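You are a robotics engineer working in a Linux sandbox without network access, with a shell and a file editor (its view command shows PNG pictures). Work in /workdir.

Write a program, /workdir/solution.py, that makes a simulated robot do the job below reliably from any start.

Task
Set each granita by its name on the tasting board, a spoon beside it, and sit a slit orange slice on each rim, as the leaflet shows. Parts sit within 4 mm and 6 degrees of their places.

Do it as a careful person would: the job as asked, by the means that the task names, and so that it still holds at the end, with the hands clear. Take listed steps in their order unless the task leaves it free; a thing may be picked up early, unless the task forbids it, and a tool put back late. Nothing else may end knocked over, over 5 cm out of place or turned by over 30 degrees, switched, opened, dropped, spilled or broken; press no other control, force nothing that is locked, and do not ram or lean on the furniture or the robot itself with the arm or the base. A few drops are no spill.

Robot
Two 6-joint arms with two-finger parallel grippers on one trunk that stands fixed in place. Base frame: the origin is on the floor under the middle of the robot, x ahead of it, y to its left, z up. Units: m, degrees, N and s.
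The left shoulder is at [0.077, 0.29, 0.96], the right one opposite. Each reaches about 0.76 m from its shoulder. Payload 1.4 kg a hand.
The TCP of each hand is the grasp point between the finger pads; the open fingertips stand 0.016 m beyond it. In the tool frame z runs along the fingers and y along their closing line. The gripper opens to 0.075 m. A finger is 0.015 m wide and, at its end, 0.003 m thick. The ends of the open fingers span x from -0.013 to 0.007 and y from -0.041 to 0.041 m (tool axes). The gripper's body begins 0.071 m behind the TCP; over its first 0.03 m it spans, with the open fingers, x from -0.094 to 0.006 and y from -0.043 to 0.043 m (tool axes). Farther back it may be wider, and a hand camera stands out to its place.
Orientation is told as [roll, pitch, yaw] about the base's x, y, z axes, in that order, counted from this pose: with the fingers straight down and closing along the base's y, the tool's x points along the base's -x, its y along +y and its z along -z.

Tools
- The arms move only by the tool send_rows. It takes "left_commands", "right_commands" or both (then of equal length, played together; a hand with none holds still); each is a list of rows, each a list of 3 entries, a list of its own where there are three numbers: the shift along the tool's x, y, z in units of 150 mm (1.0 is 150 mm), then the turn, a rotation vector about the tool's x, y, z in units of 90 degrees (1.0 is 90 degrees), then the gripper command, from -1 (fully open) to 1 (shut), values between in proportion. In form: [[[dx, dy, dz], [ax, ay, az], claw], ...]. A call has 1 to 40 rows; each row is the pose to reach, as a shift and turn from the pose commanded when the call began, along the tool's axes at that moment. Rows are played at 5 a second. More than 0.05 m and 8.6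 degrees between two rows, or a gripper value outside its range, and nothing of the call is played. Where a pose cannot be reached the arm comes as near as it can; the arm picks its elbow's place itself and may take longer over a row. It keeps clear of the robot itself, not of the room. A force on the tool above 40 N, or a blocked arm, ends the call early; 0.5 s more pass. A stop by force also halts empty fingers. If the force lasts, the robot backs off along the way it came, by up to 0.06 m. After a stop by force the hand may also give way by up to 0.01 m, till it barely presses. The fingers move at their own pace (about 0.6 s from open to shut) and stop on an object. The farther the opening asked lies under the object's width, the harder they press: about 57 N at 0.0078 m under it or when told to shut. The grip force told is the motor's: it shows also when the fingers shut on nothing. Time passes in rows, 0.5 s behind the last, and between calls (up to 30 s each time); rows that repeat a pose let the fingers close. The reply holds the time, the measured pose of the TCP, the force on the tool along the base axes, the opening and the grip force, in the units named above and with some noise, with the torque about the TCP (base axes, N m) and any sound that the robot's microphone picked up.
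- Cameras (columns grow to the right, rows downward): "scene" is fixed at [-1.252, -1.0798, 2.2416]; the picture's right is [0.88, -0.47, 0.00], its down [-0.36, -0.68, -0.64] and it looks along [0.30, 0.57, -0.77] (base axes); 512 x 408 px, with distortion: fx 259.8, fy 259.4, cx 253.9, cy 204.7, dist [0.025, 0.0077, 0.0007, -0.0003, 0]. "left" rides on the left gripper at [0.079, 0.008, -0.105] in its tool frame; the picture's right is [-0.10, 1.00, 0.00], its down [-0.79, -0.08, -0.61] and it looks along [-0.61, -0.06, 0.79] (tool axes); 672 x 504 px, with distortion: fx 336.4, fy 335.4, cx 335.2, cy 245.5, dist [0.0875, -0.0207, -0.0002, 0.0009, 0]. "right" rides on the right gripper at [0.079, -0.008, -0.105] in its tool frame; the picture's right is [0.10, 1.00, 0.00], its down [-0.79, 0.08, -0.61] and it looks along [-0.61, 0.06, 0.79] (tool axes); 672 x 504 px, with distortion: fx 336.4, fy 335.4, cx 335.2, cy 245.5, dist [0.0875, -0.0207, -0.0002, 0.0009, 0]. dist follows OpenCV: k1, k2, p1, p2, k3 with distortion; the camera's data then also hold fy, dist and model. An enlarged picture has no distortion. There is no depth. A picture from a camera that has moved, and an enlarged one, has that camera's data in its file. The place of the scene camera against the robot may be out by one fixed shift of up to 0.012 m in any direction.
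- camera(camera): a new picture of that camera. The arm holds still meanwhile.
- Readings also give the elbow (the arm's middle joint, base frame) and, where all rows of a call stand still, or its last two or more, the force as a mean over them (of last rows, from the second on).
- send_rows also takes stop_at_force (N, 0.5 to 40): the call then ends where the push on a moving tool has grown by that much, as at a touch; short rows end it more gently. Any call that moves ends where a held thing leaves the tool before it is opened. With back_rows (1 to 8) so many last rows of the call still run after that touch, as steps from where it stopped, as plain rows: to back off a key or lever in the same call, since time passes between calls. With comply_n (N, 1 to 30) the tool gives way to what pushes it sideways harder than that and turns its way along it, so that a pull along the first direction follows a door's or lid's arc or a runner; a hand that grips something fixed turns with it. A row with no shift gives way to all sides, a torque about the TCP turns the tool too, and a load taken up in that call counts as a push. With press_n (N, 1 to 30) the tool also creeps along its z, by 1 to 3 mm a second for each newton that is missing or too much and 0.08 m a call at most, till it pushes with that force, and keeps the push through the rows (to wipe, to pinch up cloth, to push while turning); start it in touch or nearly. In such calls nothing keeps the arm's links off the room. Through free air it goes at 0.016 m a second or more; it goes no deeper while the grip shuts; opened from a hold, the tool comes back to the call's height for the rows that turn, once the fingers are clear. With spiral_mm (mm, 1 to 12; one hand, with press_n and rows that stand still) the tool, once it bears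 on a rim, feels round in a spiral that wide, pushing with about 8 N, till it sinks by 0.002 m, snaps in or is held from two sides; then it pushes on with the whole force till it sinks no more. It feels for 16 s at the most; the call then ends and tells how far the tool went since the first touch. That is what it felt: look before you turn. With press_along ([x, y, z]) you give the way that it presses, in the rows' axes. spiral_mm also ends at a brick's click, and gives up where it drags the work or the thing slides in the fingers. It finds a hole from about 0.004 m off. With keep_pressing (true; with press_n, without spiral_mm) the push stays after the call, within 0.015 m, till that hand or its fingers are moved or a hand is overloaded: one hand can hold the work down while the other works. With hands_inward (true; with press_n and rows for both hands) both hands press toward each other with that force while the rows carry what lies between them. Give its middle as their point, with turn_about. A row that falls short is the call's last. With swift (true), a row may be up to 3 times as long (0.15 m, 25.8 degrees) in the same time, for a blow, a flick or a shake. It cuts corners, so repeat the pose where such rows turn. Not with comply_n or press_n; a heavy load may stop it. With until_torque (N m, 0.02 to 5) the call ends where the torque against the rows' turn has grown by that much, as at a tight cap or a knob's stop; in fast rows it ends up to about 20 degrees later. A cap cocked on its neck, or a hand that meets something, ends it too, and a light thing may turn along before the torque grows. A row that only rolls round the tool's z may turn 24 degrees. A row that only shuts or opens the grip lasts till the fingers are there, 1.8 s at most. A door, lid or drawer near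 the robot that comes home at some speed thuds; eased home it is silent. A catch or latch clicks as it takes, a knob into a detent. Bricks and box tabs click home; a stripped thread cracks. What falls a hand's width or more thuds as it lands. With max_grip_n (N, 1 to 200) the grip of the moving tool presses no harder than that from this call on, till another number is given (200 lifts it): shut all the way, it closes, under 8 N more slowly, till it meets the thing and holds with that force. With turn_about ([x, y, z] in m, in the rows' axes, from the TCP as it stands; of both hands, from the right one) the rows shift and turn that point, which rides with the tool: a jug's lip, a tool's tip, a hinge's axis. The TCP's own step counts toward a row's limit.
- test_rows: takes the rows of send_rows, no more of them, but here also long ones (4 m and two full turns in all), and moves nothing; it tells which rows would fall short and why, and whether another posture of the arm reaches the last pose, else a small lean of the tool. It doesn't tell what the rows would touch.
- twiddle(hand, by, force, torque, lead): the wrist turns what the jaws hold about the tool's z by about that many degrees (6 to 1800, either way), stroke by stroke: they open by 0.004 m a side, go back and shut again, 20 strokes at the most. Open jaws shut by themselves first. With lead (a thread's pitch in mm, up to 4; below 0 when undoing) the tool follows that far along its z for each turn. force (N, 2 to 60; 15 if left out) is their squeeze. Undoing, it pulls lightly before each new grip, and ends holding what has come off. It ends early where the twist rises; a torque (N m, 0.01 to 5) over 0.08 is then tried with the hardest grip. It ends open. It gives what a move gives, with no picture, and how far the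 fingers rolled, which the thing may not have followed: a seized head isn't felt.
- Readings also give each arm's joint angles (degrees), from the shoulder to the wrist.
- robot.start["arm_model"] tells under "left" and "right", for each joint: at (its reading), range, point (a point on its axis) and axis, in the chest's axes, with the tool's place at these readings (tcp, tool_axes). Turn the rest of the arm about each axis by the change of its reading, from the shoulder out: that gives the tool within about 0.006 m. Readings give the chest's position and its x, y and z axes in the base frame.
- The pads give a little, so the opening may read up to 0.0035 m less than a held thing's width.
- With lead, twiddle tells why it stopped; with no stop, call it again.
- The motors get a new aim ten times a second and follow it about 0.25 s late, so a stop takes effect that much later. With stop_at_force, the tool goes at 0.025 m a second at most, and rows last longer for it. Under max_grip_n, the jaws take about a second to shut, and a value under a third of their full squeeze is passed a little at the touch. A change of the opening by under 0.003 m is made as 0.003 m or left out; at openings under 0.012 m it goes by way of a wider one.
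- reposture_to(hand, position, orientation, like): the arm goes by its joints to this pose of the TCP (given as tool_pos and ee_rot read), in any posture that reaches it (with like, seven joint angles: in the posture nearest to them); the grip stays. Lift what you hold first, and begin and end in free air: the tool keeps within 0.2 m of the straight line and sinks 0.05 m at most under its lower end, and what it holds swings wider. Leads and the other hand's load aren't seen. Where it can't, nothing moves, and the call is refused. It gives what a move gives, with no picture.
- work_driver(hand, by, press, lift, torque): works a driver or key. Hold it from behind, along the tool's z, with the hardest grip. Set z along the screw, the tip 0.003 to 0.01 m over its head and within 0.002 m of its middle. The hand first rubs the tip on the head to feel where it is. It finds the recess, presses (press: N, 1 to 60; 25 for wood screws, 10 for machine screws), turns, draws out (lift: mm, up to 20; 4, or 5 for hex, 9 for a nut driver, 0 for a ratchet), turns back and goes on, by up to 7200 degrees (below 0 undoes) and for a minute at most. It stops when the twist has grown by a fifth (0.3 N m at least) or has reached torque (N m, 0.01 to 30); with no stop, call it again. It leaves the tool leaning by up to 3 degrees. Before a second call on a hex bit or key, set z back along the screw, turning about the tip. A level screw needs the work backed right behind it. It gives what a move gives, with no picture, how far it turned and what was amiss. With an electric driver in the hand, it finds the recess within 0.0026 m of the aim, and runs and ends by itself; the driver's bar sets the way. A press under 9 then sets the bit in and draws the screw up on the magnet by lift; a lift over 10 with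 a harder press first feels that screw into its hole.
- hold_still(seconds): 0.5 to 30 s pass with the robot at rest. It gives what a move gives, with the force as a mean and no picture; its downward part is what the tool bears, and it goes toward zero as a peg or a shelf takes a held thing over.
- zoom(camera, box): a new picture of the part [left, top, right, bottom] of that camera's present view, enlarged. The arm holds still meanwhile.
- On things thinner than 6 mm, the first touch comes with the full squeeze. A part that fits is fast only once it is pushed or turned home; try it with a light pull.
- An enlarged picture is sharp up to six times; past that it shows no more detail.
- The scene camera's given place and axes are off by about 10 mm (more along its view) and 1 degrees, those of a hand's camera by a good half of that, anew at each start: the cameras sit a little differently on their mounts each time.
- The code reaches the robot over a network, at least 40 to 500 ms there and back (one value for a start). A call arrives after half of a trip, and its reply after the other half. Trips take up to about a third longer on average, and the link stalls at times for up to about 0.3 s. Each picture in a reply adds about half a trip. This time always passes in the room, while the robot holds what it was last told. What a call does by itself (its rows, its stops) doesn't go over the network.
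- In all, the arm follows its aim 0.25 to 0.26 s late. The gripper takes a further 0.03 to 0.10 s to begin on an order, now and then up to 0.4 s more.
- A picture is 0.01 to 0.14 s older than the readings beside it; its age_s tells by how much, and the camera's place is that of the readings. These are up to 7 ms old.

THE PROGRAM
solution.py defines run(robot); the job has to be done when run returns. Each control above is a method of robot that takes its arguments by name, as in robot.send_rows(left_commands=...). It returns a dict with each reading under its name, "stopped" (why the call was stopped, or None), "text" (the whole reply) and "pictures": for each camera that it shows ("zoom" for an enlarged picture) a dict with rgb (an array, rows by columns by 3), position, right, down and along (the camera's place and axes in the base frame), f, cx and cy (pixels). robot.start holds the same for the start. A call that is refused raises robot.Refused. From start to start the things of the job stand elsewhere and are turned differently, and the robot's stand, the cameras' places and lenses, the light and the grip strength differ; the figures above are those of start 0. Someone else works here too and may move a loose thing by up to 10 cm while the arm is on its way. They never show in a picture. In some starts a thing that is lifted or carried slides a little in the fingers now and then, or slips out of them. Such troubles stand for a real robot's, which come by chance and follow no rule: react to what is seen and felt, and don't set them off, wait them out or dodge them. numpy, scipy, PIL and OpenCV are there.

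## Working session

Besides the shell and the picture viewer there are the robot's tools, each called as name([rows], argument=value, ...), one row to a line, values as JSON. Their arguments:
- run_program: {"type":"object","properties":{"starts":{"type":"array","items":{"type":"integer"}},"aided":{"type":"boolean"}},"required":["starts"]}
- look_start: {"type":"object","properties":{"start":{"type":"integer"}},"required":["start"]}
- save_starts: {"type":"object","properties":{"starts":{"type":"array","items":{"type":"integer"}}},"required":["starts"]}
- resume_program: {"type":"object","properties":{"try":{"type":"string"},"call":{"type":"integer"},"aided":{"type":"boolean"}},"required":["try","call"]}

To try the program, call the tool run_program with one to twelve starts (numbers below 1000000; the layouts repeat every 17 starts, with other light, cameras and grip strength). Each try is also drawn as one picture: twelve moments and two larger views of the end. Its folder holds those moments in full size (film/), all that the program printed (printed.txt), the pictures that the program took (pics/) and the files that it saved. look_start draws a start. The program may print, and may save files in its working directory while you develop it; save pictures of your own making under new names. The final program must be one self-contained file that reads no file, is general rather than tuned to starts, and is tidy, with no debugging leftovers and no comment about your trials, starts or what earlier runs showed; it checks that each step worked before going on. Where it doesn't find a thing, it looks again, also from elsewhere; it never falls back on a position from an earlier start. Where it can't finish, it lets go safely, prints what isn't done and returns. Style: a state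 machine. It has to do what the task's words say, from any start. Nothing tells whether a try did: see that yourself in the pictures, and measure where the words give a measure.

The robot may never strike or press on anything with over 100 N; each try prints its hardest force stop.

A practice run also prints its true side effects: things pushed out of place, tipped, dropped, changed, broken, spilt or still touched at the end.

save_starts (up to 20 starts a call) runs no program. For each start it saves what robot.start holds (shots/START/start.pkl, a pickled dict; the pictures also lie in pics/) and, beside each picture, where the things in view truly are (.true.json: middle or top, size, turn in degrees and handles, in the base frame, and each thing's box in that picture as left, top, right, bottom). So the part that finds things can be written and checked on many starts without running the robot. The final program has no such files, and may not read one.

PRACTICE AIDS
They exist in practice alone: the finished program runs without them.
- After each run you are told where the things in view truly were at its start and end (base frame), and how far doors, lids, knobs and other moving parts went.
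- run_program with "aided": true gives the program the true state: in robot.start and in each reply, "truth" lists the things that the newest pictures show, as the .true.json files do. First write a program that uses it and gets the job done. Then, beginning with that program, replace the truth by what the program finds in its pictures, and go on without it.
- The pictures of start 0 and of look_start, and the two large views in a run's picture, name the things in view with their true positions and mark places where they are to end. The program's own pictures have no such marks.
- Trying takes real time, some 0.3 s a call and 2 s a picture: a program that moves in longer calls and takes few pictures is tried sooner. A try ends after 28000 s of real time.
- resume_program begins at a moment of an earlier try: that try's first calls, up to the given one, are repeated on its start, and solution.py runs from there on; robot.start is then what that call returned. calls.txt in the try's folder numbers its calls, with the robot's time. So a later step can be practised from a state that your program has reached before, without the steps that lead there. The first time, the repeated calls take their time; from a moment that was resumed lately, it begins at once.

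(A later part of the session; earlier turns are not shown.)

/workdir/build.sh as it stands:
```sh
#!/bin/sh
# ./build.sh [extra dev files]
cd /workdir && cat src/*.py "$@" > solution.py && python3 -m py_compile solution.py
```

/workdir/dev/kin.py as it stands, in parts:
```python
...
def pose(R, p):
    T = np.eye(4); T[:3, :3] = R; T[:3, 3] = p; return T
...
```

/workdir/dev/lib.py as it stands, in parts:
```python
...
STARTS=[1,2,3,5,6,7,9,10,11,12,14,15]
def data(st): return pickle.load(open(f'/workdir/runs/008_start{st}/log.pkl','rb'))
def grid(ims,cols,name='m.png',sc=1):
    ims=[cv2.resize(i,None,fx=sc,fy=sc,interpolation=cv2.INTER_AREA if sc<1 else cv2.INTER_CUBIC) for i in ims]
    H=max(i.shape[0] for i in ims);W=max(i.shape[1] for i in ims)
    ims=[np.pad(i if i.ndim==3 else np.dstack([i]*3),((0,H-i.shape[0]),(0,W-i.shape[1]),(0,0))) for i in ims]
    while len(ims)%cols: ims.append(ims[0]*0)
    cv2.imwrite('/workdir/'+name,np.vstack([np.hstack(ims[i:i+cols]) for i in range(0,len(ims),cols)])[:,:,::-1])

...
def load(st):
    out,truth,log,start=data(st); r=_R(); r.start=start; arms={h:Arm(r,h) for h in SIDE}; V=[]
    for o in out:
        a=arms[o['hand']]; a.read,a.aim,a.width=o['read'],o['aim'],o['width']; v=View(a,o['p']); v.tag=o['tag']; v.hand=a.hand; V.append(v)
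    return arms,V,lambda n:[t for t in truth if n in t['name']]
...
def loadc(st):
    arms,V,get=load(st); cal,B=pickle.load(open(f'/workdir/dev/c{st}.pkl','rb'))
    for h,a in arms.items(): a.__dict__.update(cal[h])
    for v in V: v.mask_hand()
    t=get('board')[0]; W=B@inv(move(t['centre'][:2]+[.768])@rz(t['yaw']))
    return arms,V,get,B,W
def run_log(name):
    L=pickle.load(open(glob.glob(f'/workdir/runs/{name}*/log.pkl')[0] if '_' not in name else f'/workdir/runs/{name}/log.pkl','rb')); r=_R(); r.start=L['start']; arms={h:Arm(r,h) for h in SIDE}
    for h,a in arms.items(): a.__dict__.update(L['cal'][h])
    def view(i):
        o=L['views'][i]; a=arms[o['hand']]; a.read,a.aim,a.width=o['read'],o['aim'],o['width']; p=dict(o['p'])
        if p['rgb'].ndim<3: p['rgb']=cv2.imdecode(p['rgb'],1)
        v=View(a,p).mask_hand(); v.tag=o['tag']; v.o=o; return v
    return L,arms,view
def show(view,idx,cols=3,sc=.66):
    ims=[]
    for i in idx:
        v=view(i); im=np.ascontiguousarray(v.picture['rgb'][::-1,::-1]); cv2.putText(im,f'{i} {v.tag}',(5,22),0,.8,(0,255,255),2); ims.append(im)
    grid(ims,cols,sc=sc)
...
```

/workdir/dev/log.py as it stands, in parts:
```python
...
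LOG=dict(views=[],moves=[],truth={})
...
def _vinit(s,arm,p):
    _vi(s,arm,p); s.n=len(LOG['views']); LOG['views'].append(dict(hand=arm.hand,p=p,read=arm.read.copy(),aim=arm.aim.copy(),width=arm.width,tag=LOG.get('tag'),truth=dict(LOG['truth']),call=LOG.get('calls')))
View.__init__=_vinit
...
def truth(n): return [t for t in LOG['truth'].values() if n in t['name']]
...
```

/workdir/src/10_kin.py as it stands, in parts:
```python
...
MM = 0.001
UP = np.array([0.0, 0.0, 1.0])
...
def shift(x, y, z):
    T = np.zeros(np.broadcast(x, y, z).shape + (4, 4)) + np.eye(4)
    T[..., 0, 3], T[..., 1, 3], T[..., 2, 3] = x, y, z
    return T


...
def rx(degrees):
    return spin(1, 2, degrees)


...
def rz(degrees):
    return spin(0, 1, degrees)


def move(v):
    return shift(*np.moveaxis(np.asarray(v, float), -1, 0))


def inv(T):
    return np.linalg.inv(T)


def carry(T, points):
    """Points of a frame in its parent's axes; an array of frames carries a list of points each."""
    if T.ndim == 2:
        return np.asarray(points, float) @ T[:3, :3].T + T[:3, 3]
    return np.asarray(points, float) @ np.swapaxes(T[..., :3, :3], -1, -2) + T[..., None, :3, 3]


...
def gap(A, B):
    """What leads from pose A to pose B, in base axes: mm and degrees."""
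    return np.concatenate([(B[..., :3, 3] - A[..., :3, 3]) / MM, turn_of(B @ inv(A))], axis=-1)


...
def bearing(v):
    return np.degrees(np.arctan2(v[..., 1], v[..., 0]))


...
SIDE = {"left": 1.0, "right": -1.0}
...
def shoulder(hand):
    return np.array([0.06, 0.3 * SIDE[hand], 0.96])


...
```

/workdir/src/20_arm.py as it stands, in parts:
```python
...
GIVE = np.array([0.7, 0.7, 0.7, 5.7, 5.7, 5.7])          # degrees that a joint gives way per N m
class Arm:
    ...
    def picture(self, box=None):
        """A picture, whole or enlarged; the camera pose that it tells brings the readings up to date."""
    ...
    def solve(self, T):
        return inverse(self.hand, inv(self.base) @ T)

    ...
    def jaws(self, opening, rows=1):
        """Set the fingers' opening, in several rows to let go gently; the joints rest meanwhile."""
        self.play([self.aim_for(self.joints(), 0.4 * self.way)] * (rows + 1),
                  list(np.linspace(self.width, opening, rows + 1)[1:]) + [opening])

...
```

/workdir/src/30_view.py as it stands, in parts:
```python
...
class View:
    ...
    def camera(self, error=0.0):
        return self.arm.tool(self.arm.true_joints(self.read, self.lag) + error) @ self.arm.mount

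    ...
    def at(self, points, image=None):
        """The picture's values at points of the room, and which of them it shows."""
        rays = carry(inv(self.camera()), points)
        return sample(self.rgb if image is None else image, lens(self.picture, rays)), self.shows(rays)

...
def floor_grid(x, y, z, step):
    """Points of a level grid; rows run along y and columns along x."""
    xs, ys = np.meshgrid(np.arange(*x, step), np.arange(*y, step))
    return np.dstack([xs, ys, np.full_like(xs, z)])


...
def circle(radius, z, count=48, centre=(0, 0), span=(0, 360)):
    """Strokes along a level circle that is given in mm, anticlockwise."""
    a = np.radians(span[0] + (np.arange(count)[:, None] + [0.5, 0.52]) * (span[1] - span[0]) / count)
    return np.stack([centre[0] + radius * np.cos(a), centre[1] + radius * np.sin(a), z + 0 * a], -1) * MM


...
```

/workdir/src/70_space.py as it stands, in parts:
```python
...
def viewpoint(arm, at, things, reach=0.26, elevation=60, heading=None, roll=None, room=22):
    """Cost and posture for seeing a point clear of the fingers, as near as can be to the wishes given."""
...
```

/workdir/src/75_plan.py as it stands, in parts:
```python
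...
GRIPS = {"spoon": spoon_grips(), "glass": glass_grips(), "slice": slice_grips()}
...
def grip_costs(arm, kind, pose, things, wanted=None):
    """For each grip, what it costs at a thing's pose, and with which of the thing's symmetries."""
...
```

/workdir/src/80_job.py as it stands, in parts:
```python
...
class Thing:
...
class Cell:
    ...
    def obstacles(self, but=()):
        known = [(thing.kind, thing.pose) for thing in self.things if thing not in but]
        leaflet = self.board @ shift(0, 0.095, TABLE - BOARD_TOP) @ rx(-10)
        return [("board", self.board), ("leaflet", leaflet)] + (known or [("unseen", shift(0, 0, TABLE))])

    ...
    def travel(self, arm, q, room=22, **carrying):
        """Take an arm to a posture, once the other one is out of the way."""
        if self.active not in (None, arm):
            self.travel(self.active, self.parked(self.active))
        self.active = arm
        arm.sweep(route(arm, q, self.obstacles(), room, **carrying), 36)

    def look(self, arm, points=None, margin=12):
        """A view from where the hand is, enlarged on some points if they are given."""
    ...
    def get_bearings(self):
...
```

View /workdir/m.png

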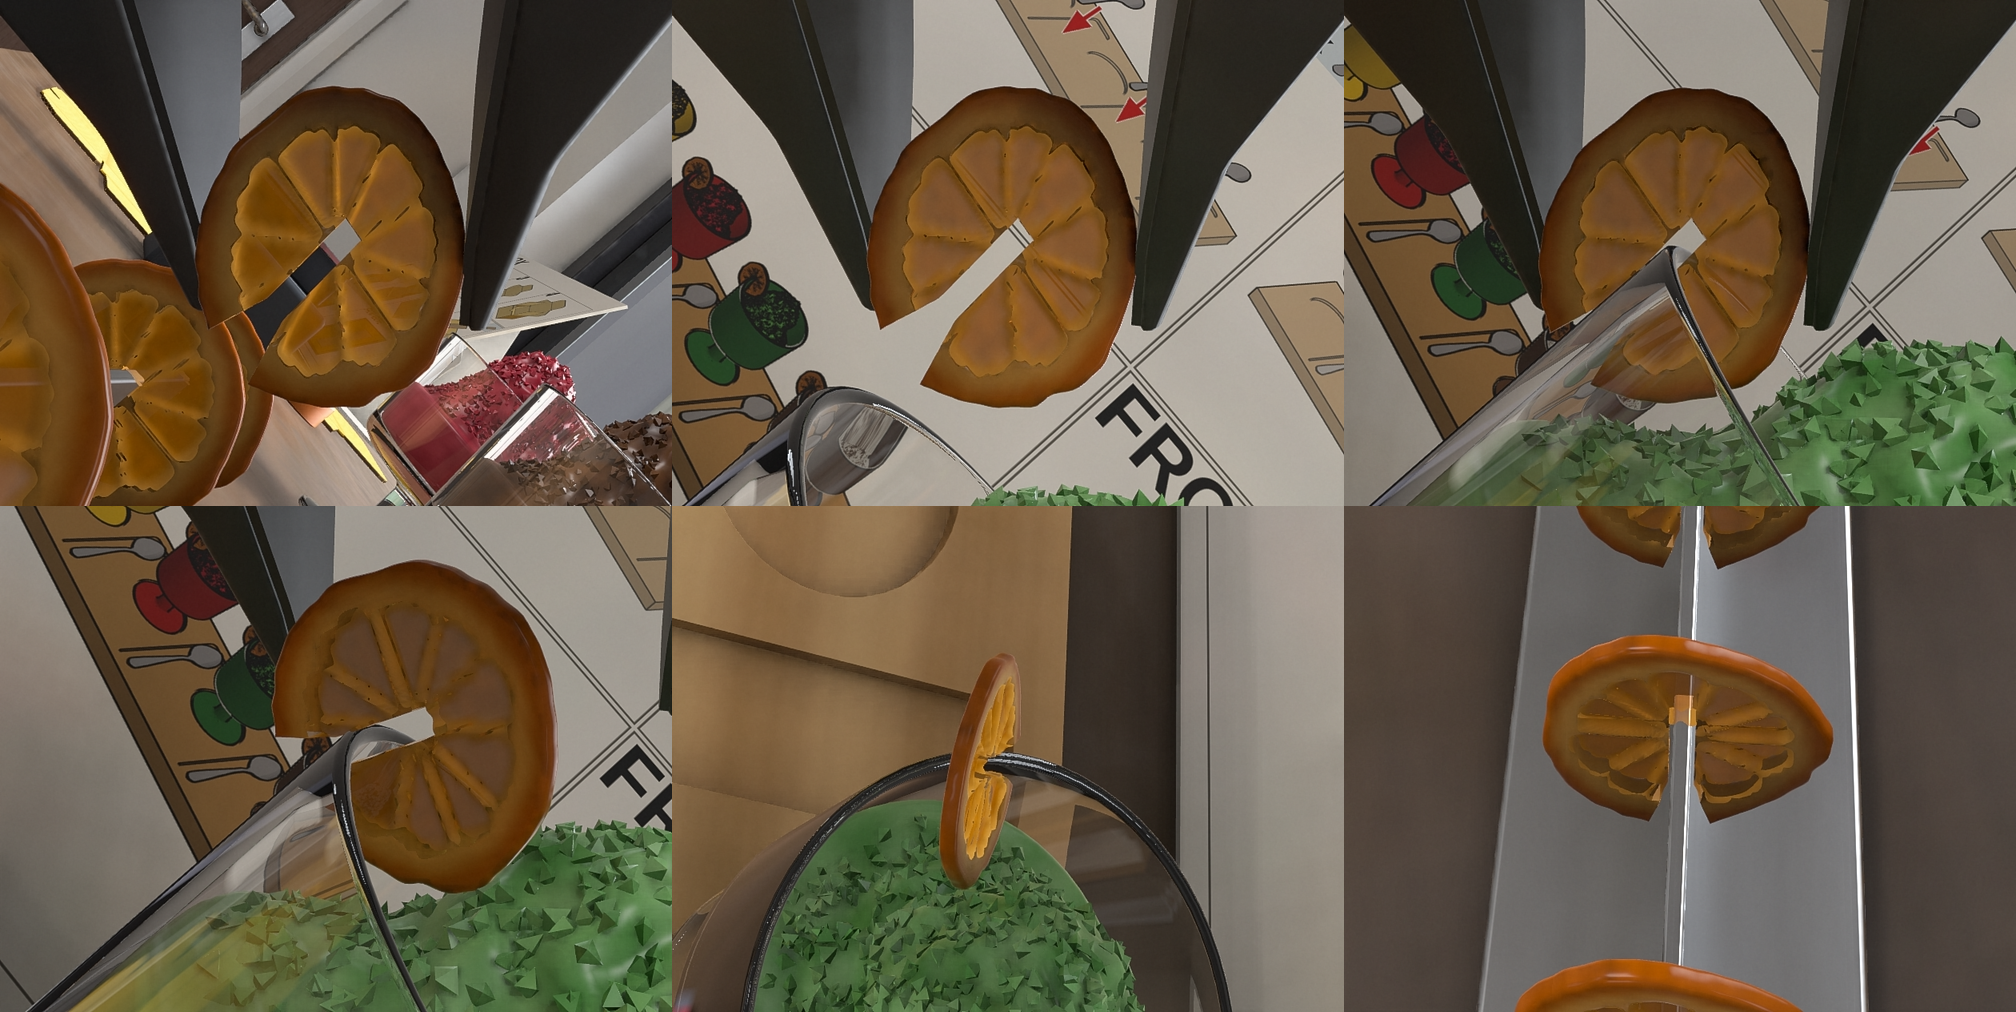

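```bash
cd /workdir
cat > t.py <<'E'
exec(open('dev/lib.py').read())
L,arms,view=run_log('011')
np.set_printoptions(formatter={'float':lambda x:'%5.2f'%x})
for m in L['moves']:
    if m['tag']=='cal' or m['hand']!='right': continue
    d=m['goal']-m['before']
    print('%-13s %2d'%(m['tag'],m['n']),' '.join('%5.1f'%x for x in np.clip(d,-99,99)),'|',' '.join('%5.2f'%x for x in m['aim']-m['read']),'|',' '.join('%5.2f'%x for x in m['after']-m['goal']),'| %3.0f %3.0f'%tuple(m['after'][1:3]))
E
python3 t.py
```

```text
spoon look    21  16.9 -25.2  40.6 -25.3 -15.4  87.8 |  0.32 -1.76  0.84 -0.96 -1.00  0.83 |  0.18  0.14  0.33 -0.33 -0.09 -0.08 |  23  95
spoon look    16   7.1  -6.5  10.3 -10.7 -21.2 -64.0 |  0.55 -1.62  0.72 -0.87 -1.16 -0.90 | -0.17  0.00  0.38 -0.32  0.10  0.14 |  16 106
spoon hover   12  -1.7   7.2  19.9 -41.2  -1.0  14.2 | -0.50  1.36  0.77 -1.31 -1.17  0.77 |  0.08  0.17  0.24  0.22  0.09 -0.00 |  24 126
spoon hover    2   0.0  -0.2   0.0  -0.6  -0.3   0.0 | -0.18 -1.74  0.51 -1.48 -1.30  0.41 | -0.13  0.14  0.01  0.32  0.20  0.05 |  24 126
spoon hover    2   0.0   0.0   0.0  -0.4   0.0  -0.2 | -0.29 -1.06  0.49 -1.06 -0.72 -0.72 |  0.02 -0.03  0.03 -0.37 -0.10 -0.09 |  24 126
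spoon hover    2   0.0   0.0   0.0   0.3   0.2   0.3 | -0.30 -1.07  0.46  1.04  1.09  0.84 |  0.03 -0.02  0.06  0.14 -0.07 -0.05 |  24 126
spoon hover    2   0.0   0.0   0.0  -0.2   0.0   0.0 | -0.17 -1.09  0.52 -1.21  0.57  0.41 | -0.14  0.00  0.00  0.04  0.05  0.13 |  24 126
spoon hover    2   0.0   0.0   0.0   0.0   0.3   0.0 | -0.35 -1.08  0.49 -0.46  1.24  0.53 |  0.10 -0.00  0.02 -0.30 -0.18 -0.00 |  24 126
spoon hover    2   0.0  -0.3   0.0   0.7   0.0  -0.2 | -0.19 -1.80  0.47  1.30  0.68 -0.72 | -0.13  0.09  0.05 -0.25  0.06 -0.00 |  23 126
spoon down     5   0.2   2.7   0.7  -3.2  -0.3   0.0 |  0.43  1.19  0.67 -0.64 -1.11  0.66 |  0.04  0.23  0.28 -0.52 -0.09  0.20 |  26 127
spoon down     2   0.0   0.5   0.0  -0.5   0.0  -0.2 |  0.24  1.10  0.33 -1.32 -0.62 -0.74 |  0.03  0.18  0.06  0.51 -0.05 -0.03 |  27 127
spoon down     2   0.0  -0.2   0.0  -0.6   0.0   0.0 |  0.23 -2.02  0.45 -1.58 -0.66 -0.50 |  0.03  0.13 -0.07  0.65 -0.01  0.05 |  27 127
spoon down     2   0.0   0.0   0.0  -0.7   0.0   0.1 |  0.27 -1.35  0.35 -1.64 -0.64  0.89 | -0.02 -0.02  0.03  0.22 -0.03 -0.17 |  27 127
spoon lift     6  -0.1  -3.6  -1.1   4.8   0.2  -0.0 | -0.44 -1.86 -1.31  1.05  1.34  0.41 | -0.03 -0.11  0.12  0.03 -0.13  0.04 |  23 126
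spoon carry   16  -4.7  32.6 -57.9  24.6   6.3   9.5 | -0.50  1.62 -1.46 -1.03  0.99  0.60 |  0.06 -0.33  0.32 -0.45  0.30  0.15 |  55  69
spoon carry    2   0.0   0.3   0.0   0.0  -0.5   0.0 | -0.22  1.59 -0.68 -0.90 -1.27  0.42 | -0.09 -0.20 -0.16  0.08  0.09 -0.01 |  56  68
spoon carry    2   0.0   0.2   0.0   0.2   0.2   0.0 | -0.29  1.71 -0.86  1.23  0.99  0.41 |  0.01 -0.17  0.04  0.01  0.19 -0.00 |  56  68
spoon set      5   0.0   1.5   0.5  -1.9  -0.3  -0.1 | -0.26  1.53  1.08 -1.50 -1.30 -0.54 | -0.04  0.03 -0.26  0.17  0.00 -0.24 |  57  69
spoon set      3   0.0   0.7   0.6  -1.2   0.0   0.2 | -0.24  1.82  0.87 -1.55 -0.78  0.82 | -0.06 -0.30  0.13  0.12 -0.07 -0.08 |  57  69
spoon release  6   0.1  -1.7  -1.2   3.1   0.0   0.0 |  0.42 -2.60 -1.37  1.08  0.84  0.51 |  0.02  0.98  0.20  0.12  0.22 -0.04 |  57  68
spoon release  7  -0.0  -2.3  -1.3   2.3  -0.2   0.0 |  0.14 -2.79 -0.90  0.71 -1.15  0.43 |  0.16  0.71 -0.40  0.45 -0.19  0.04 |  55  67
spoon release 16  -0.6  -5.9 -23.1  45.5  11.3  60.6 | -0.48 -2.42 -0.24  0.47  1.00  0.86 |  0.03  0.21 -0.86  0.59  0.03 -0.16 |  49  43
glass look    13 -20.8   1.9  11.0 -24.7  -1.1  46.9 | -0.56  1.65  1.40 -1.53 -0.97  0.98 |  0.14 -0.02 -0.33  0.19 -0.19 -0.26 |  51  53
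glass look    41  -7.3  -4.0  10.0 -13.3  -4.0 -99.0 | -0.46 -2.45  0.97 -1.34 -1.06 -0.85 | -0.02  0.46  0.13  0.06 -0.03  0.19 |  48  64
glass hover   24   5.6  17.0 -20.1 -10.3  10.7  99.0 |  0.55  1.88 -1.07 -1.07  1.03  0.77 | -0.13 -0.08  0.11 -0.18  0.05 -0.04 |  65  44
glass hover    2   0.0   0.0   0.0   0.1   0.4   0.0 |  0.21  1.03 -0.55  0.96  1.32  0.42 |  0.12  0.03 -0.05  0.19 -0.29  0.04 |  65  44
glass hover    2   0.0  -0.9   1.9  -1.1  -0.2   0.0 |  0.31 -2.85  1.55 -2.02 -1.01  0.41 | -0.02  0.85 -0.55  0.77  0.01  0.05 |  65  45
glass hover    2   0.0  -0.6   0.0  -0.3   0.0  -0.1 |  0.33 -2.66  0.28 -1.23 -0.69 -0.81 | -0.05  0.45  0.74 -0.64  0.16  0.09 |  65  46
glass hover    2   0.0  -0.8   0.0   0.0   0.0  -0.1 |  0.27 -3.22  0.99 -0.89 -0.53 -0.94 |  0.04  0.70 -0.02 -0.00 -0.02  0.14 |  65  46
glass hover    2   0.0  -0.7   0.0   0.0   0.0   0.1 |  0.24 -3.03  1.10 -0.97 -0.45  0.62 |  0.07 -0.05 -0.13  0.09 -0.11  0.14 |  64  45
glass down     6  -0.0   0.8   4.0  -5.1  -0.1  -0.3 |  0.29  1.63  1.34 -1.46 -1.14 -0.81 | -0.00 -0.17  0.09  0.12  0.14  0.05 |  65  49
glass down     2   0.0   0.0   1.4  -1.8  -0.1   0.0 |  0.29  0.63  1.66 -1.89 -0.92 -0.47 |  0.01  0.05 -0.29  0.48 -0.11 -0.04 |  65  51
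glass lift     7  -0.1  -1.1  -3.9   5.4   0.1  -0.0 | -0.39 -3.60 -1.63 -0.73  1.00 -0.24 | -0.09  0.23  0.56  0.68  0.25 -0.43 |  64  47
glass lift     2   0.0   0.0  -1.2   0.0   0.0   0.4 | -0.17 -2.57 -1.22 -1.47  0.62  1.04 | -0.09  0.02 -0.19  0.54  0.05 -0.15 |  64  46
glass carry   16  34.8 -10.7  15.8  -3.0 -31.2 -26.7 | -0.25  1.14  0.44 -2.74 -1.90 -0.17 |  1.01  0.37  0.73  0.43  0.58 -0.29 |  53  62
glass carry    2  -1.2  -0.8   0.0  -0.9   0.0   0.4 | -0.29 -3.36  0.04 -2.87 -0.91  1.18 | -0.30  0.20  0.44  0.41 -0.13 -0.21 |  53  63
glass carry    2   0.0   0.0  -0.9   0.0   0.9   0.0 | -0.16 -2.32 -1.90 -2.18  0.57  0.74 | -0.04 -0.04  0.46 -0.09  0.23  0.09 |  53  62
glass carry    2   0.0  -0.3   0.0  -0.2   0.0   0.0 | -0.18 -3.54 -1.19 -2.84  0.20  0.83 | -0.01  0.21 -0.08  0.03 -0.01 -0.01 |  53  62
glass set      6   0.6   1.5   1.6  -3.0  -1.6   0.0 |  0.60  1.13  0.36 -2.81 -1.89  0.81 | -0.31  0.18  0.47  0.02  0.34  0.01 |  54  64
glass set      2   0.0  -0.5   0.0  -0.3   0.6   0.0 |  0.28 -3.75  0.13 -2.90  0.60  0.80 |  0.10  0.24 -0.08  0.08 -0.06  0.02 |  54  64
glass set      2   0.0  -0.2   0.0   0.0   0.0   0.3 |  0.37 -3.44  0.06 -2.31  0.07  0.97 | -0.03 -0.26 -0.01 -0.02  0.07  0.15 |  54  64
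glass set      2   0.0   0.3   0.0   0.0   0.0  -0.1 |  0.32  0.85 -0.09 -2.26  0.12 -0.22 |  0.05  0.37  0.15 -0.07  0.02 -0.13 |  54  64
glass set      2   0.0  -0.5   0.0   0.0  -0.2   0.0 |  0.35 -3.19  0.16 -2.31 -1.84 -0.04 |  0.00 -0.42 -0.12 -0.02  0.11  0.06 |  54  64
glass set      2   0.0   0.6   0.0   0.0  -0.3  -0.3 |  0.30  1.25 -0.15 -1.91 -1.61 -0.49 |  0.08 -0.22  0.21 -0.42 -0.21  0.27 |  54  64
glass set      2   0.0   0.0   0.2   0.0   0.0  -0.3 |  0.35  0.32  0.33 -2.03 -1.13 -0.16 | -0.00  0.02  0.22 -0.30 -0.04 -0.16 |  54  65
glass set      3   0.1   1.0  -0.4  -0.2  -0.3   0.2 |  0.46  1.51 -2.36 -2.08 -1.77  0.98 |  0.06 -0.31  0.40 -0.79  0.12  0.09 |  55  65
glass release  6  -0.2  -1.4  -3.2   5.7   0.3  -0.3 | -0.27 -2.06 -1.76  1.44  1.08 -0.56 | -0.02 -0.70  0.09 -0.87 -0.19  0.23 |  52  62
glass release  3   0.0  -0.0  -2.2   3.7   0.2  -0.2 | -0.09 -2.15 -2.03  1.71  1.03 -0.57 | -0.05 -0.19  0.32 -0.65 -0.02  0.23 |  52  60
glass release 16 -11.8  -6.7  -6.1  36.3  22.8 -55.2 | -0.49 -1.95 -1.14  1.10  1.07 -0.67 |  0.23 -0.19 -0.46  0.43  0.01  0.22 |  45  53
slice look    24  27.4   7.7 -10.9  14.7   7.9  99.0 |  0.53  1.60 -1.02  0.90  1.01  0.53 | -0.16  0.40 -0.31  0.59  0.11  0.17 |  53  42
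slice look    16   5.6 -12.9  24.3 -20.1 -20.5 -62.6 |  0.49 -2.18  0.92 -1.24 -1.28 -0.69 | -0.07  0.13  0.20 -0.38  0.12  0.08 |  41  66
slice hover   26  -1.5   1.9  60.2 -99.0  15.0  79.4 |  0.24  1.53 -1.13 -1.47 -0.67  0.86 |  0.26  0.43 -0.05 -0.02 -0.57 -0.26 |  43 127
slice hover    2   0.0  -0.4   0.0   0.0  -0.2   0.2 |  0.29 -1.90 -0.68 -0.88 -1.30  0.54 | -0.10 -0.19 -0.03 -0.01  0.31  0.17 |  42 127
slice hover    2   0.0   0.0   0.0   0.5   0.2   0.0 |  0.05 -1.18 -0.65  1.05  1.33  0.32 |  0.23  0.01 -0.06  0.42 -0.26  0.00 |  42 126
slice hover    2   0.0   0.0   0.0  -0.3  -0.4   0.0 |  0.25 -1.18 -0.68 -1.27 -1.44  0.30 | -0.05  0.01 -0.03 -0.35  0.30  0.03 |  42 126
slice hover    2   0.0   0.0   0.0   0.4  -0.2  -0.2 |  0.20 -1.12 -0.69  1.44 -0.97 -0.55 |  0.02 -0.05 -0.02 -0.22 -0.47 -0.12 |  42 126
slice hover    2   0.0   0.0   0.0   0.3   0.4   0.0 |  0.20 -1.10 -0.74  1.24  1.42 -0.25 |  0.02 -0.08  0.03  0.17 -0.10 -0.09 |  42 126
slice down     6  -0.3   5.4  -0.9  -5.0   0.9   0.2 | -0.63  1.59 -0.95 -1.87  1.13  0.72 |  0.27  0.30 -0.22  0.55  0.29 -0.13 |  48 125
slice down     2   0.0   0.6   0.0  -1.3  -1.1   0.0 | -0.18  1.55 -0.59 -1.57 -1.31  0.39 | -0.12  0.17 -0.01 -0.08  0.25  0.04 |  49 125
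slice down     2   0.0   0.0   0.0  -0.3   0.1   0.0 | -0.27  0.81 -0.49 -1.53  1.30  0.45 |  0.01  0.05 -0.11 -0.05 -0.16 -0.02 |  49 125
slice lift     7   0.0  -6.4   1.4   5.4   0.3   0.1 | -0.34 -2.09  0.54  1.03  0.98  0.78 |  0.11  0.05  0.64  0.17  0.33 -0.12 |  43 127
slice lift     2   0.0   0.0  -0.6  -0.3  -0.6   0.1 | -0.30 -1.32 -1.14 -1.18 -0.77  0.71 |  0.06 -0.01 -0.05 -0.40 -0.59 -0.04 |  43 127
slice carry   20 -10.8  21.1 -74.2  73.0 -55.2 -32.5 | -0.43  1.54 -0.90 -0.85 -0.12 -0.11 |  0.02  0.16 -0.17 -0.41  1.46  0.85 |  64  52
slice carry    2   0.0   0.0   0.0   0.4  -1.6  -0.8 | -0.21  0.88 -0.49  0.86 -1.20 -0.79 | -0.06  0.05 -0.15  0.44  0.16  0.14 |  64  52
slice set      6   0.1   1.5   1.8  -3.6  -0.1  -0.2 |  0.31  1.87  1.12 -1.67 -1.21 -0.65 |  0.12 -0.22 -0.23  0.42  0.05 -0.12 |  65  54
slice set      2   0.0   0.5   0.0  -0.6  -0.6   0.3 |  0.16  1.74  0.55 -1.61 -1.39  0.74 |  0.04  0.04  0.08  0.11  0.25 -0.34 |  66  54
slice set      2   0.0   0.0   0.0  -0.4  -0.4   0.5 |  0.17  0.96  0.64 -1.77 -1.46  0.97 |  0.02  0.06 -0.00  0.18  0.13 -0.52 |  66  54
slice set      3  -0.1   0.3   0.5  -0.7   0.6   0.1 | -0.50  1.79  1.42 -1.68  1.37  0.53 |  0.09 -0.05 -0.40 -0.05 -0.61 -0.10 |  66  54
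slice release  7  -0.0  -2.3  -1.5   4.5   0.5   0.1 | -0.44 -2.49 -1.57  1.62  0.77  0.44 |  0.01  0.58  0.62 -0.85  0.08  0.00 |  64  53
slice release  6   0.0  -1.5  -2.2   3.4  -0.1  -0.0 | -0.21 -2.69 -0.11  0.03 -1.36  0.30 | -0.08  0.45 -1.27  1.30 -0.06 -0.08 |  63  50
slice release 13  -0.9 -20.0  -4.7  49.4  35.7  44.4 | -0.48 -2.27 -1.01  1.10  1.05  0.72 |  0.10 -0.04  0.12 -0.11 -0.12 -0.24 |  43  45
```

```bash
cd /workdir
cat > t.py <<'E'
exec(open('dev/lib.py').read())
L,arms,view=run_log('011')
vs=[view(i) for i in range(24) if i not in (14,23)]
G=floor_grid((0.2,1.0),(-.8,.8),.77,.002)
ims=[]
for v in vs[:6]:
    im,sh=v.at(G,v.picture['rgb']); ims.append(np.ascontiguousarray((im*sh[...,None]).transpose(1,0,2)[::-1,::-1])); print(v.camera()[:3,3],v.camera()[:3,2])
grid(ims,2)
import glob
for st in range(17):
    T=data(st)[1] if st in STARTS else list({(t['name'],tuple(t['centre'])):t for f in glob.glob(f'shots/{st}/pics/*.true.json') for t in json.load(open(f))['things']}.values())
    print(st,*['%s(%.2f,%.2f)'%(n[:3],*t['centre'][:2]) for n in ['board','passion','raspberry','mint','coffee','rail','rest'] for t in T if n in t['name']])
E
python3 t.py
```

```text
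[0.29 0.4  1.14] [ 0.81  0.21 -0.55]
[0.31 0.27 1.14] [ 0.82 -0.23 -0.53]
[0.28 0.17 1.13] [ 0.63 -0.53 -0.56]
[ 0.3  -0.39  1.13] [ 0.8  -0.27 -0.54]
[ 0.31 -0.26  1.14] [ 0.83  0.17 -0.53]
[ 0.27 -0.16  1.13] [ 0.68  0.5  -0.54]
0 boa(0.64,-0.11) pas(0.48,-0.44) ras(0.63,0.36) min(0.72,-0.45) cof(0.60,0.20) rai(0.47,0.05) res(0.46,-0.23)
1 boa(0.47,-0.21) pas(0.10,-0.50) ras(0.73,0.01) min(0.35,-0.56) cof(0.67,0.13) rai(0.41,0.01) res(0.27,-0.17)
2 boa(0.63,-0.07) pas(0.44,-0.43) ras(0.71,0.28) min(0.67,-0.49) cof(0.52,0.35) rai(0.51,0.11) res(0.46,-0.22)
3 boa(0.69,-0.11) pas(0.48,-0.46) ras(0.66,0.21) min(0.71,-0.48) cof(0.53,0.22) rai(0.48,-0.02) res(0.52,-0.20)
4 boa(0.64,-0.10) pas(0.47,-0.47) ras(0.61,0.25) min(0.69,-0.44) cof(0.47,0.25) rai(0.47,0.02) res(0.47,-0.21)
5 boa(0.64,-0.16) pas(0.46,-0.47) ras(0.74,0.23) min(0.57,-0.48) cof(0.60,0.23) rai(0.48,-0.04) res(0.46,-0.27)
6 boa(0.64,-0.07) pas(0.46,-0.37) ras(0.69,0.34) min(0.57,-0.41) cof(0.47,0.26) rai(0.50,0.03) res(0.47,-0.16)
7 boa(0.65,-0.06) pas(0.52,-0.36) ras(0.76,0.31) min(0.77,-0.40) cof(0.59,0.28) rai(0.47,0.09) res(0.47,-0.18)
8 boa(0.65,-0.10) pas(0.52,-0.45) ras(0.61,0.28) min(0.66,-0.43) cof(0.46,0.23) rai(0.49,0.05) res(0.47,-0.22)
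9 boa(0.64,-0.06) pas(0.51,-0.44) ras(0.72,0.28) min(0.75,-0.41) cof(0.51,0.28) rai(0.48,0.02) res(0.46,-0.19)
10 boa(0.69,0.01) pas(0.50,-0.44) ras(0.70,0.36) min(0.73,-0.31) cof(0.60,0.37) rai(0.51,0.10) res(0.51,-0.14)
11 boa(0.69,-0.00) pas(0.49,-0.38) ras(0.79,0.33) min(0.71,-0.34) cof(0.61,0.31) rai(0.52,0.09) res(0.53,-0.21)
12 boa(0.63,-0.07) pas(0.49,-0.42) ras(0.65,0.23) min(0.67,-0.39) cof(0.48,0.23) rai(0.46,0.01) res(0.45,-0.17)
13 boa(0.64,-0.06) pas(0.44,-0.39) ras(0.75,0.27) min(0.57,-0.51) cof(0.46,0.27) rai(0.50,0.05) res(0.47,-0.21)
14 boa(0.64,-0.14) pas(0.48,-0.42) ras(0.69,0.31) min(0.76,-0.54) cof(0.49,0.21) rai(0.50,0.00) res(0.46,-0.18)
15 boa(0.69,-0.01) pas(0.51,-0.34) ras(0.61,0.37) min(0.76,-0.35) cof(0.47,0.26) rai(0.53,0.11) res(0.52,-0.17)
16 boa(0.64,-0.06) pas(0.51,-0.44) ras(0.72,0.31) min(0.64,-0.46) cof(0.53,0.29) rai(0.48,0.09) res(0.47,-0.25)
```

View /workdir/m.png

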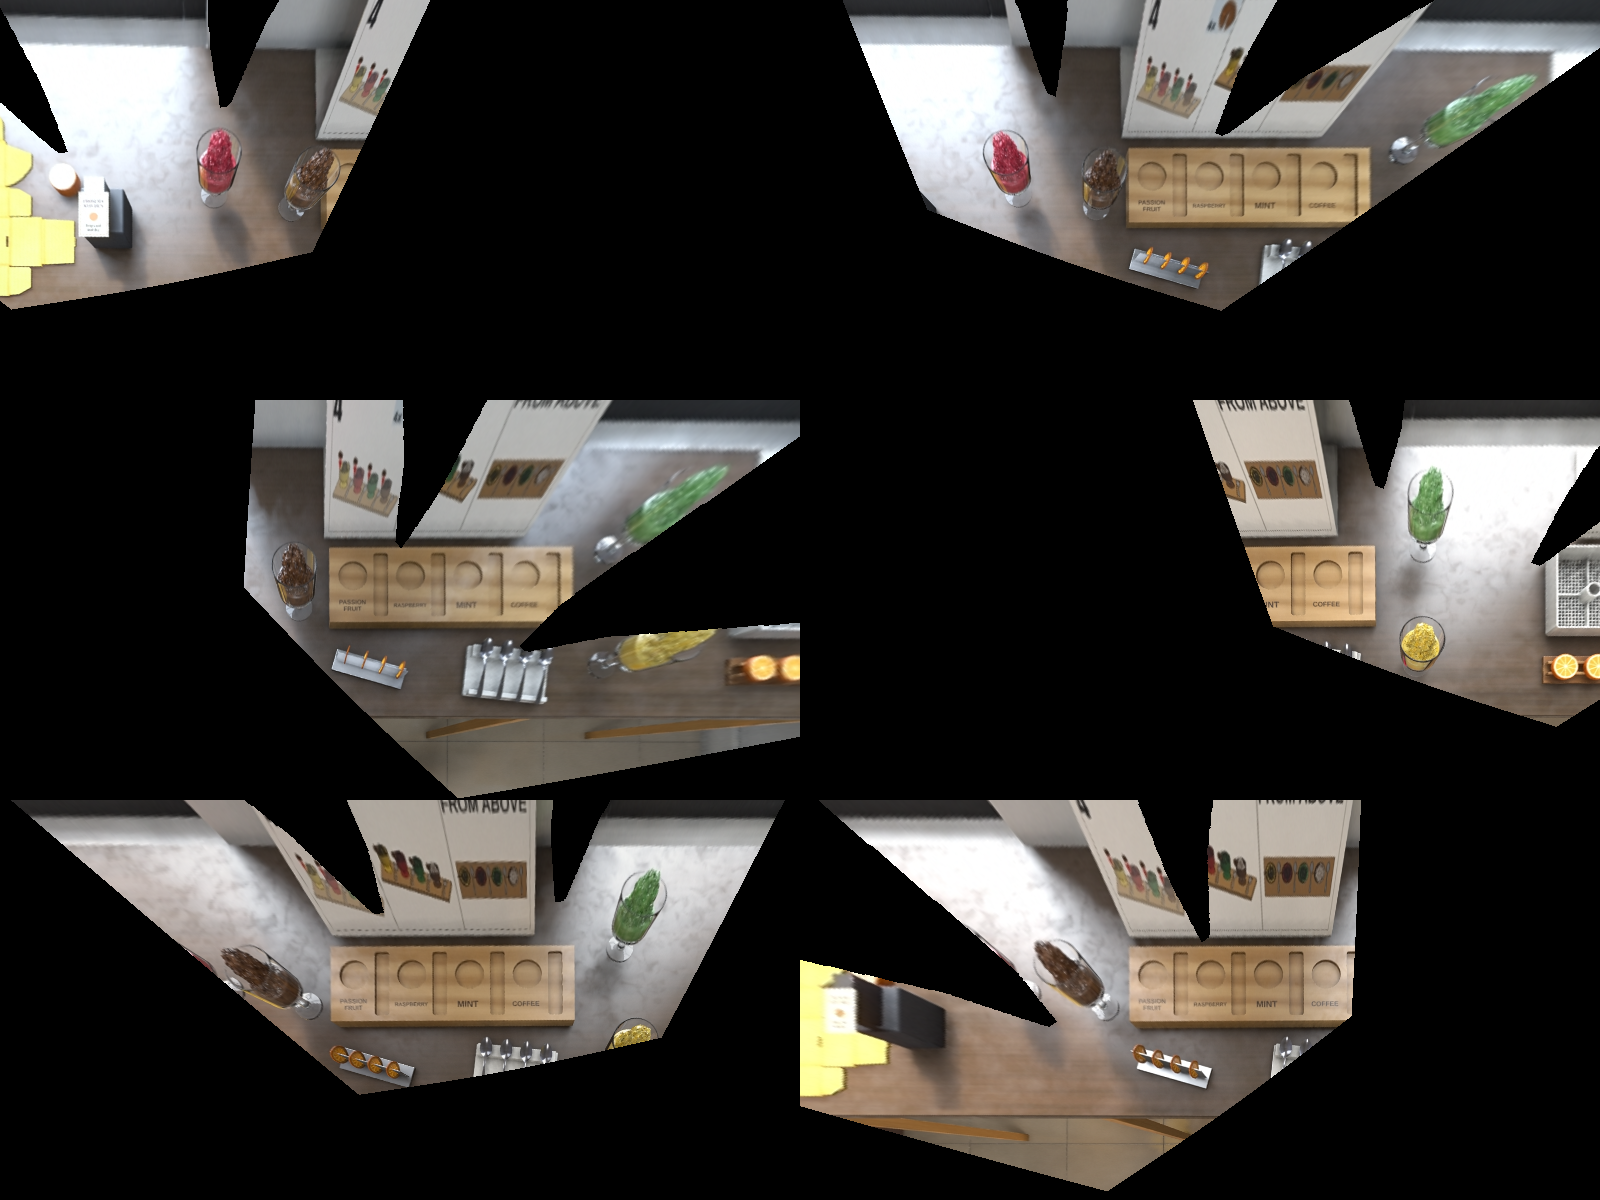

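```bash
cd /workdir; cat > t.py <<'E'
exec(open('dev/lib.py').read())
arms,V,get,B,W=loadc(9)
print([(i,v.hand[0],v.tag,int(v.picture['f'])) for i,v in enumerate(V)])
ims=[]
for i,v in enumerate(V):
    if v.tag in('cal',): continue
    im=np.ascontiguousarray(v.picture['rgb'][::-1,::-1]); cv2.putText(im,f'{i} {v.tag}',(5,32),0,1.2,(0,255,255),3); ims.append(im)
grid(ims,6,sc=.45)
E
python3 t.py
```

```text
[(0, 'l', 'survey', 336), (1, 'l', 'survey', 336), (2, 'l', 'whole', 336), (3, 'l', 'cal', 336), (4, 'l', 'cal', 336), (5, 'l', 'cal', 336), (6, 'l', 'cal', 336), (7, 'l', 'cal', 336), (8, 'l', 'cal', 336), (9, 'l', 'finger', 336), (10, 'l', 'fingerz', 814), (11, 'l', 'finger', 336), (12, 'l', 'fingerz', 814), (13, 'l', 'finger', 336), (14, 'l', 'fingerz', 814), (15, 'l', 'glass', 803), (16, 'l', 'glass', 811), (17, 'l', 'wide', 336), (18, 'l', 'garnish rail', 688), (19, 'l', 'wide', 336), (20, 'l', 'garnish rail', 678), (21, 'l', 'wide', 336), (22, 'l', 'garnish rail', 686), (23, 'r', 'survey', 336), (24, 'r', 'survey', 336), (25, 'r', 'whole', 336), (26, 'r', 'cal', 336), (27, 'r', 'cal', 336), (28, 'r', 'cal', 336), (29, 'r', 'cal', 336), (30, 'r', 'cal', 336), (31, 'r', 'cal', 336), (32, 'r', 'finger', 336), (33, 'r', 'fingerz', 814), (34, 'r', 'finger', 336), (35, 'r', 'fingerz', 814), (36, 'r', 'finger', 336), (37, 'r', 'fingerz', 814), (38, 'r', 'glass', 816), (39, 'r', 'glass', 802), (40, 'r', 'wide', 336), (41, 'r', 'spoon rest', 680), (42, 'r', 'wide', 336), (43, 'r', 'spoon rest', 692), (44, 'r', 'wide', 336), (45, 'r', 'spoon rest', 682)]
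```

View /workdir/m.png

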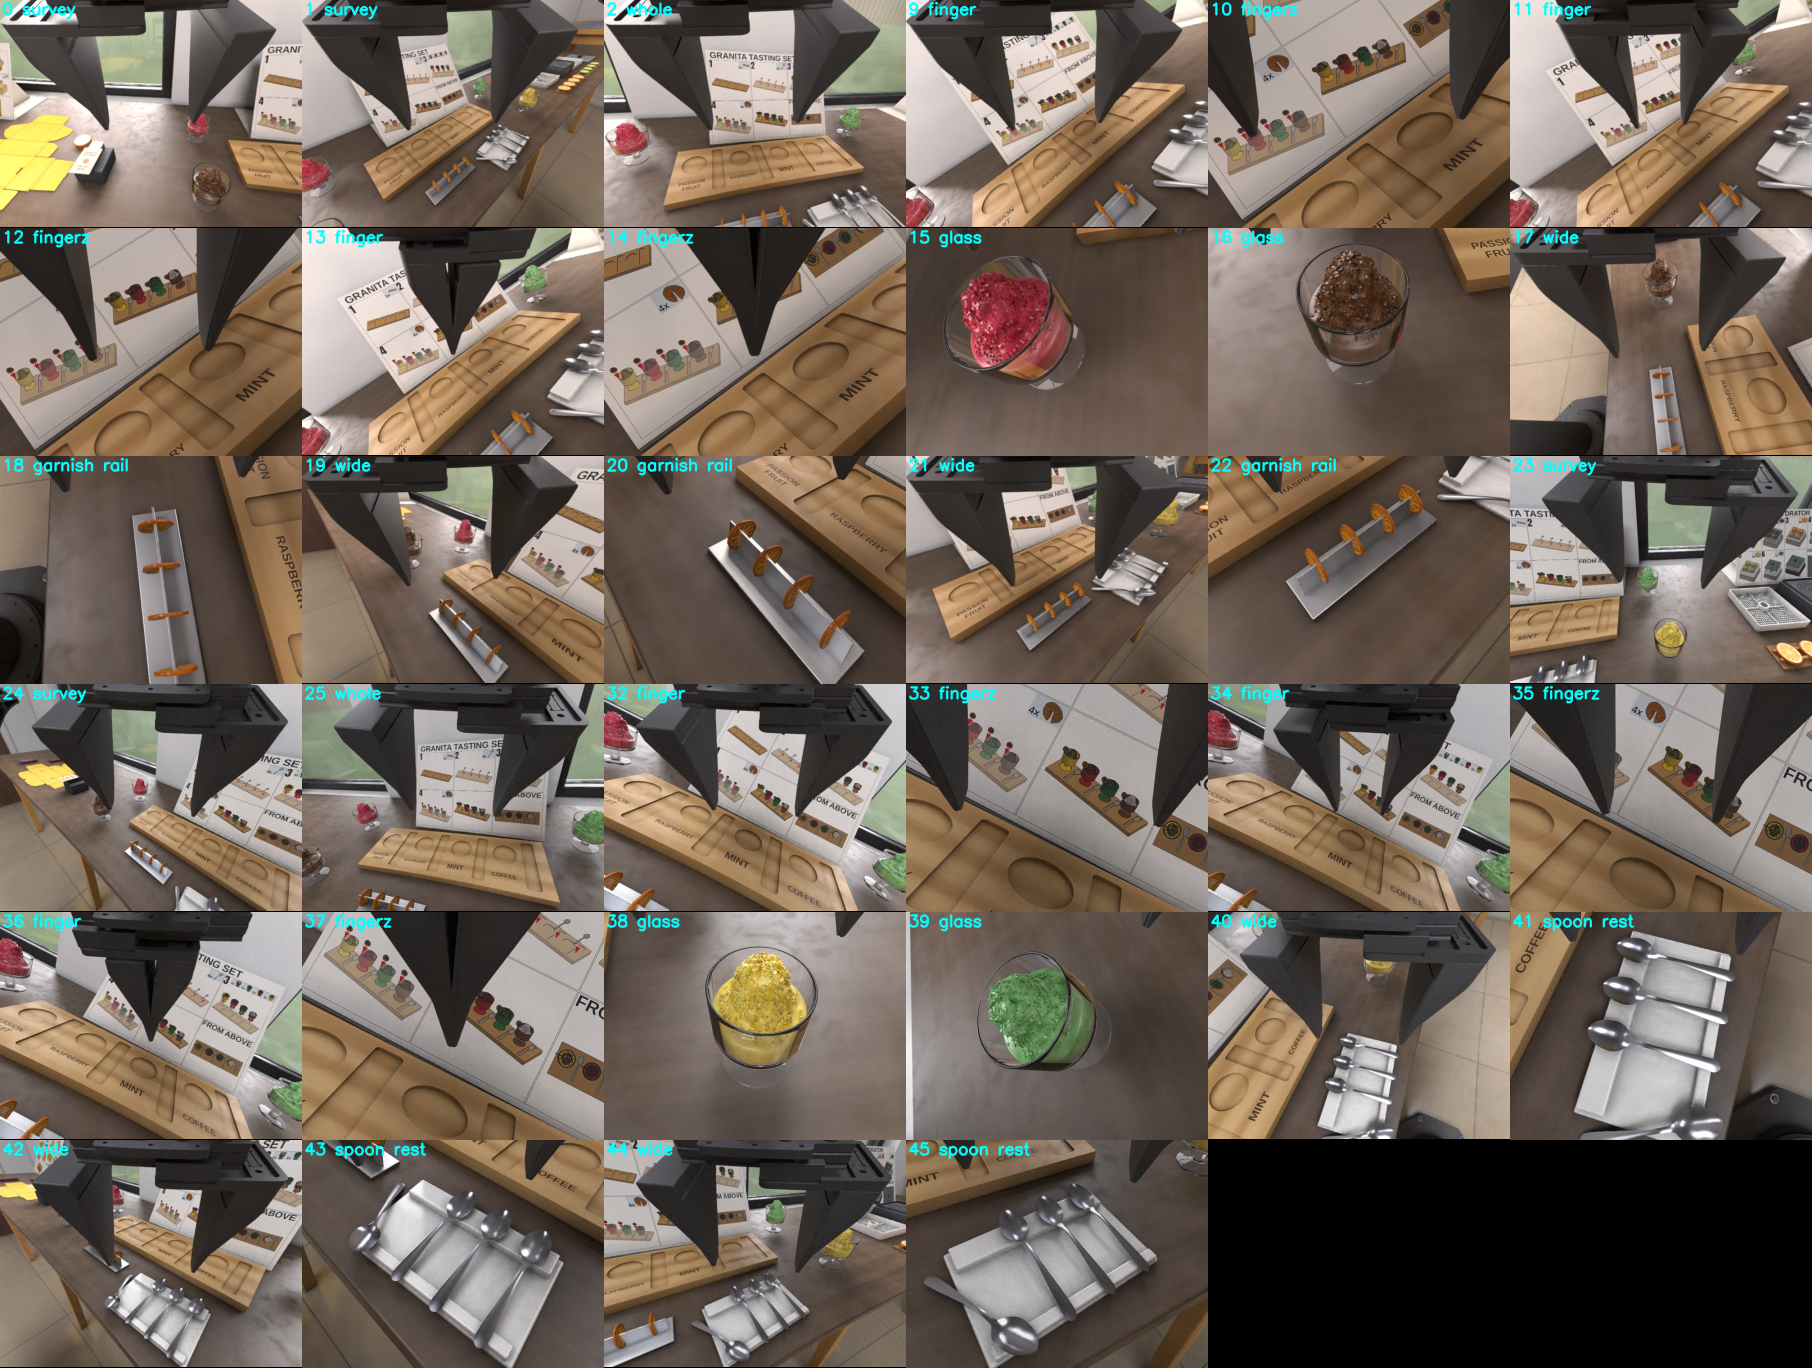

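```bash
cd /workdir; cat > dev/e7.py <<'E'
def work(c,robot):
    tag=lambda t:LOG.__setitem__('tag',t)
    tag('cal'); c.get_bearings(); B=c.board
    print(sorted(round(float(v.fit.match),2) for v in c.views if hasattr(v,'fit'))[:3])
    tag('stock')
    for a in c.arms[::-1]:
        a.jaws(.014)
        for x,y in ((390,60),(390,-150),(200,-200),(0,-190),(-150,-170),(100,-20)):
            _,q=viewpoint(a,carry(B,[-SIDE[a.hand]*x*MM,y*MM,0]),c.obstacles(),.34,68)
            if q is not None: c.travel(a,q); c.look(a)
    at=lambda t,z,dy=0:move(t['centre'][:2]+[z])@rz(t['yaw']+dy)
    W=B@inv(at(truth('tasting board')[0],.768))
    sp=[Thing('spoon',W@at(t,t['centre'][2]-.004,180)) for t in truth('tasting spoon')]
    gl=[Thing('glass',W@at(truth(n)[0],.75)) for n in ['passion','raspberry','mint','coffee']]
    rail=W@at(truth('garnish rail')[-1],.75)
    sl=[Thing('slice',rail@shift(x,0,.031)@rz(90)@rx(90)) for x in (-.054,-.018,.018,.054)]
    c.things=sp+gl+sl+[Thing('rail',rail),Thing('rest',W@at(truth('spoon rest')[-1],.75))]
    SH=dict(spoon=spoon_edges,glass=lambda e:[('line',circle(37,89.5,64))],slice=slice_outline)
    pts=lambda t,T:carry(T,np.vstack([l[:,0] for k,l in SH[t.kind](UP)]+[circle(30,0)[:,0],circle(10,107)[:,0]]*(t.kind=='glass')))
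    for a in c.arms:
      for n,t in enumerate(sp+gl+sl):
        if min(c.arms,key=lambda b:np.linalg.norm(t.pose[:3,3]-shoulder(b.hand))) is not a: continue
        tag(f'{t.kind} {n}'); b=bearing(t.pose[:3,3]-shoulder(a.hand)); near=lambda h:b+(h-b+90)%180-90
        for e,hd in dict(spoon=((65,b+30),(45,b-30)),glass=((55,b+20),(30,b-20)),slice=((65,near(bearing(t.pose[:3,0]))),(42,near(bearing(t.pose[:3,2])))))[t.kind]:
            _,q=viewpoint(a,pts(t,t.pose).mean(0),c.obstacles([t]),.23,e,hd)
            if q is None: print('noview',n); continue
            try: c.travel(a,q); c.look(a,pts(t,t.pose),25)
            except Setback as e: print(n,e); assert a.aim_known
        if t.kind=='glass':
            cs,tu=grip_costs(a,'glass',t.pose,c.obstacles([t])); k=np.argmin(cs+GRIPS['glass'].costs); tag(f'hover {n}')
            if np.isfinite(cs[k]): c.travel(a,a.solve(shift(0,0,.035)@t.pose@tu[k]@GRIPS['glass'].poses[k])); c.look(a,pts(t,t.pose),20)
E
sed -i "s/p=p,read=arm.read.copy()/p=dict(p,rgb=cv2.imencode('.png',p['rgb'])[1].ravel()),read=arm.read.copy()/" dev/log.py; ./build.sh dev/log.py dev/e7.py; df -h . | tail -1
```

```text
/dev/vda        252G  2.9G   79G   4% /
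```

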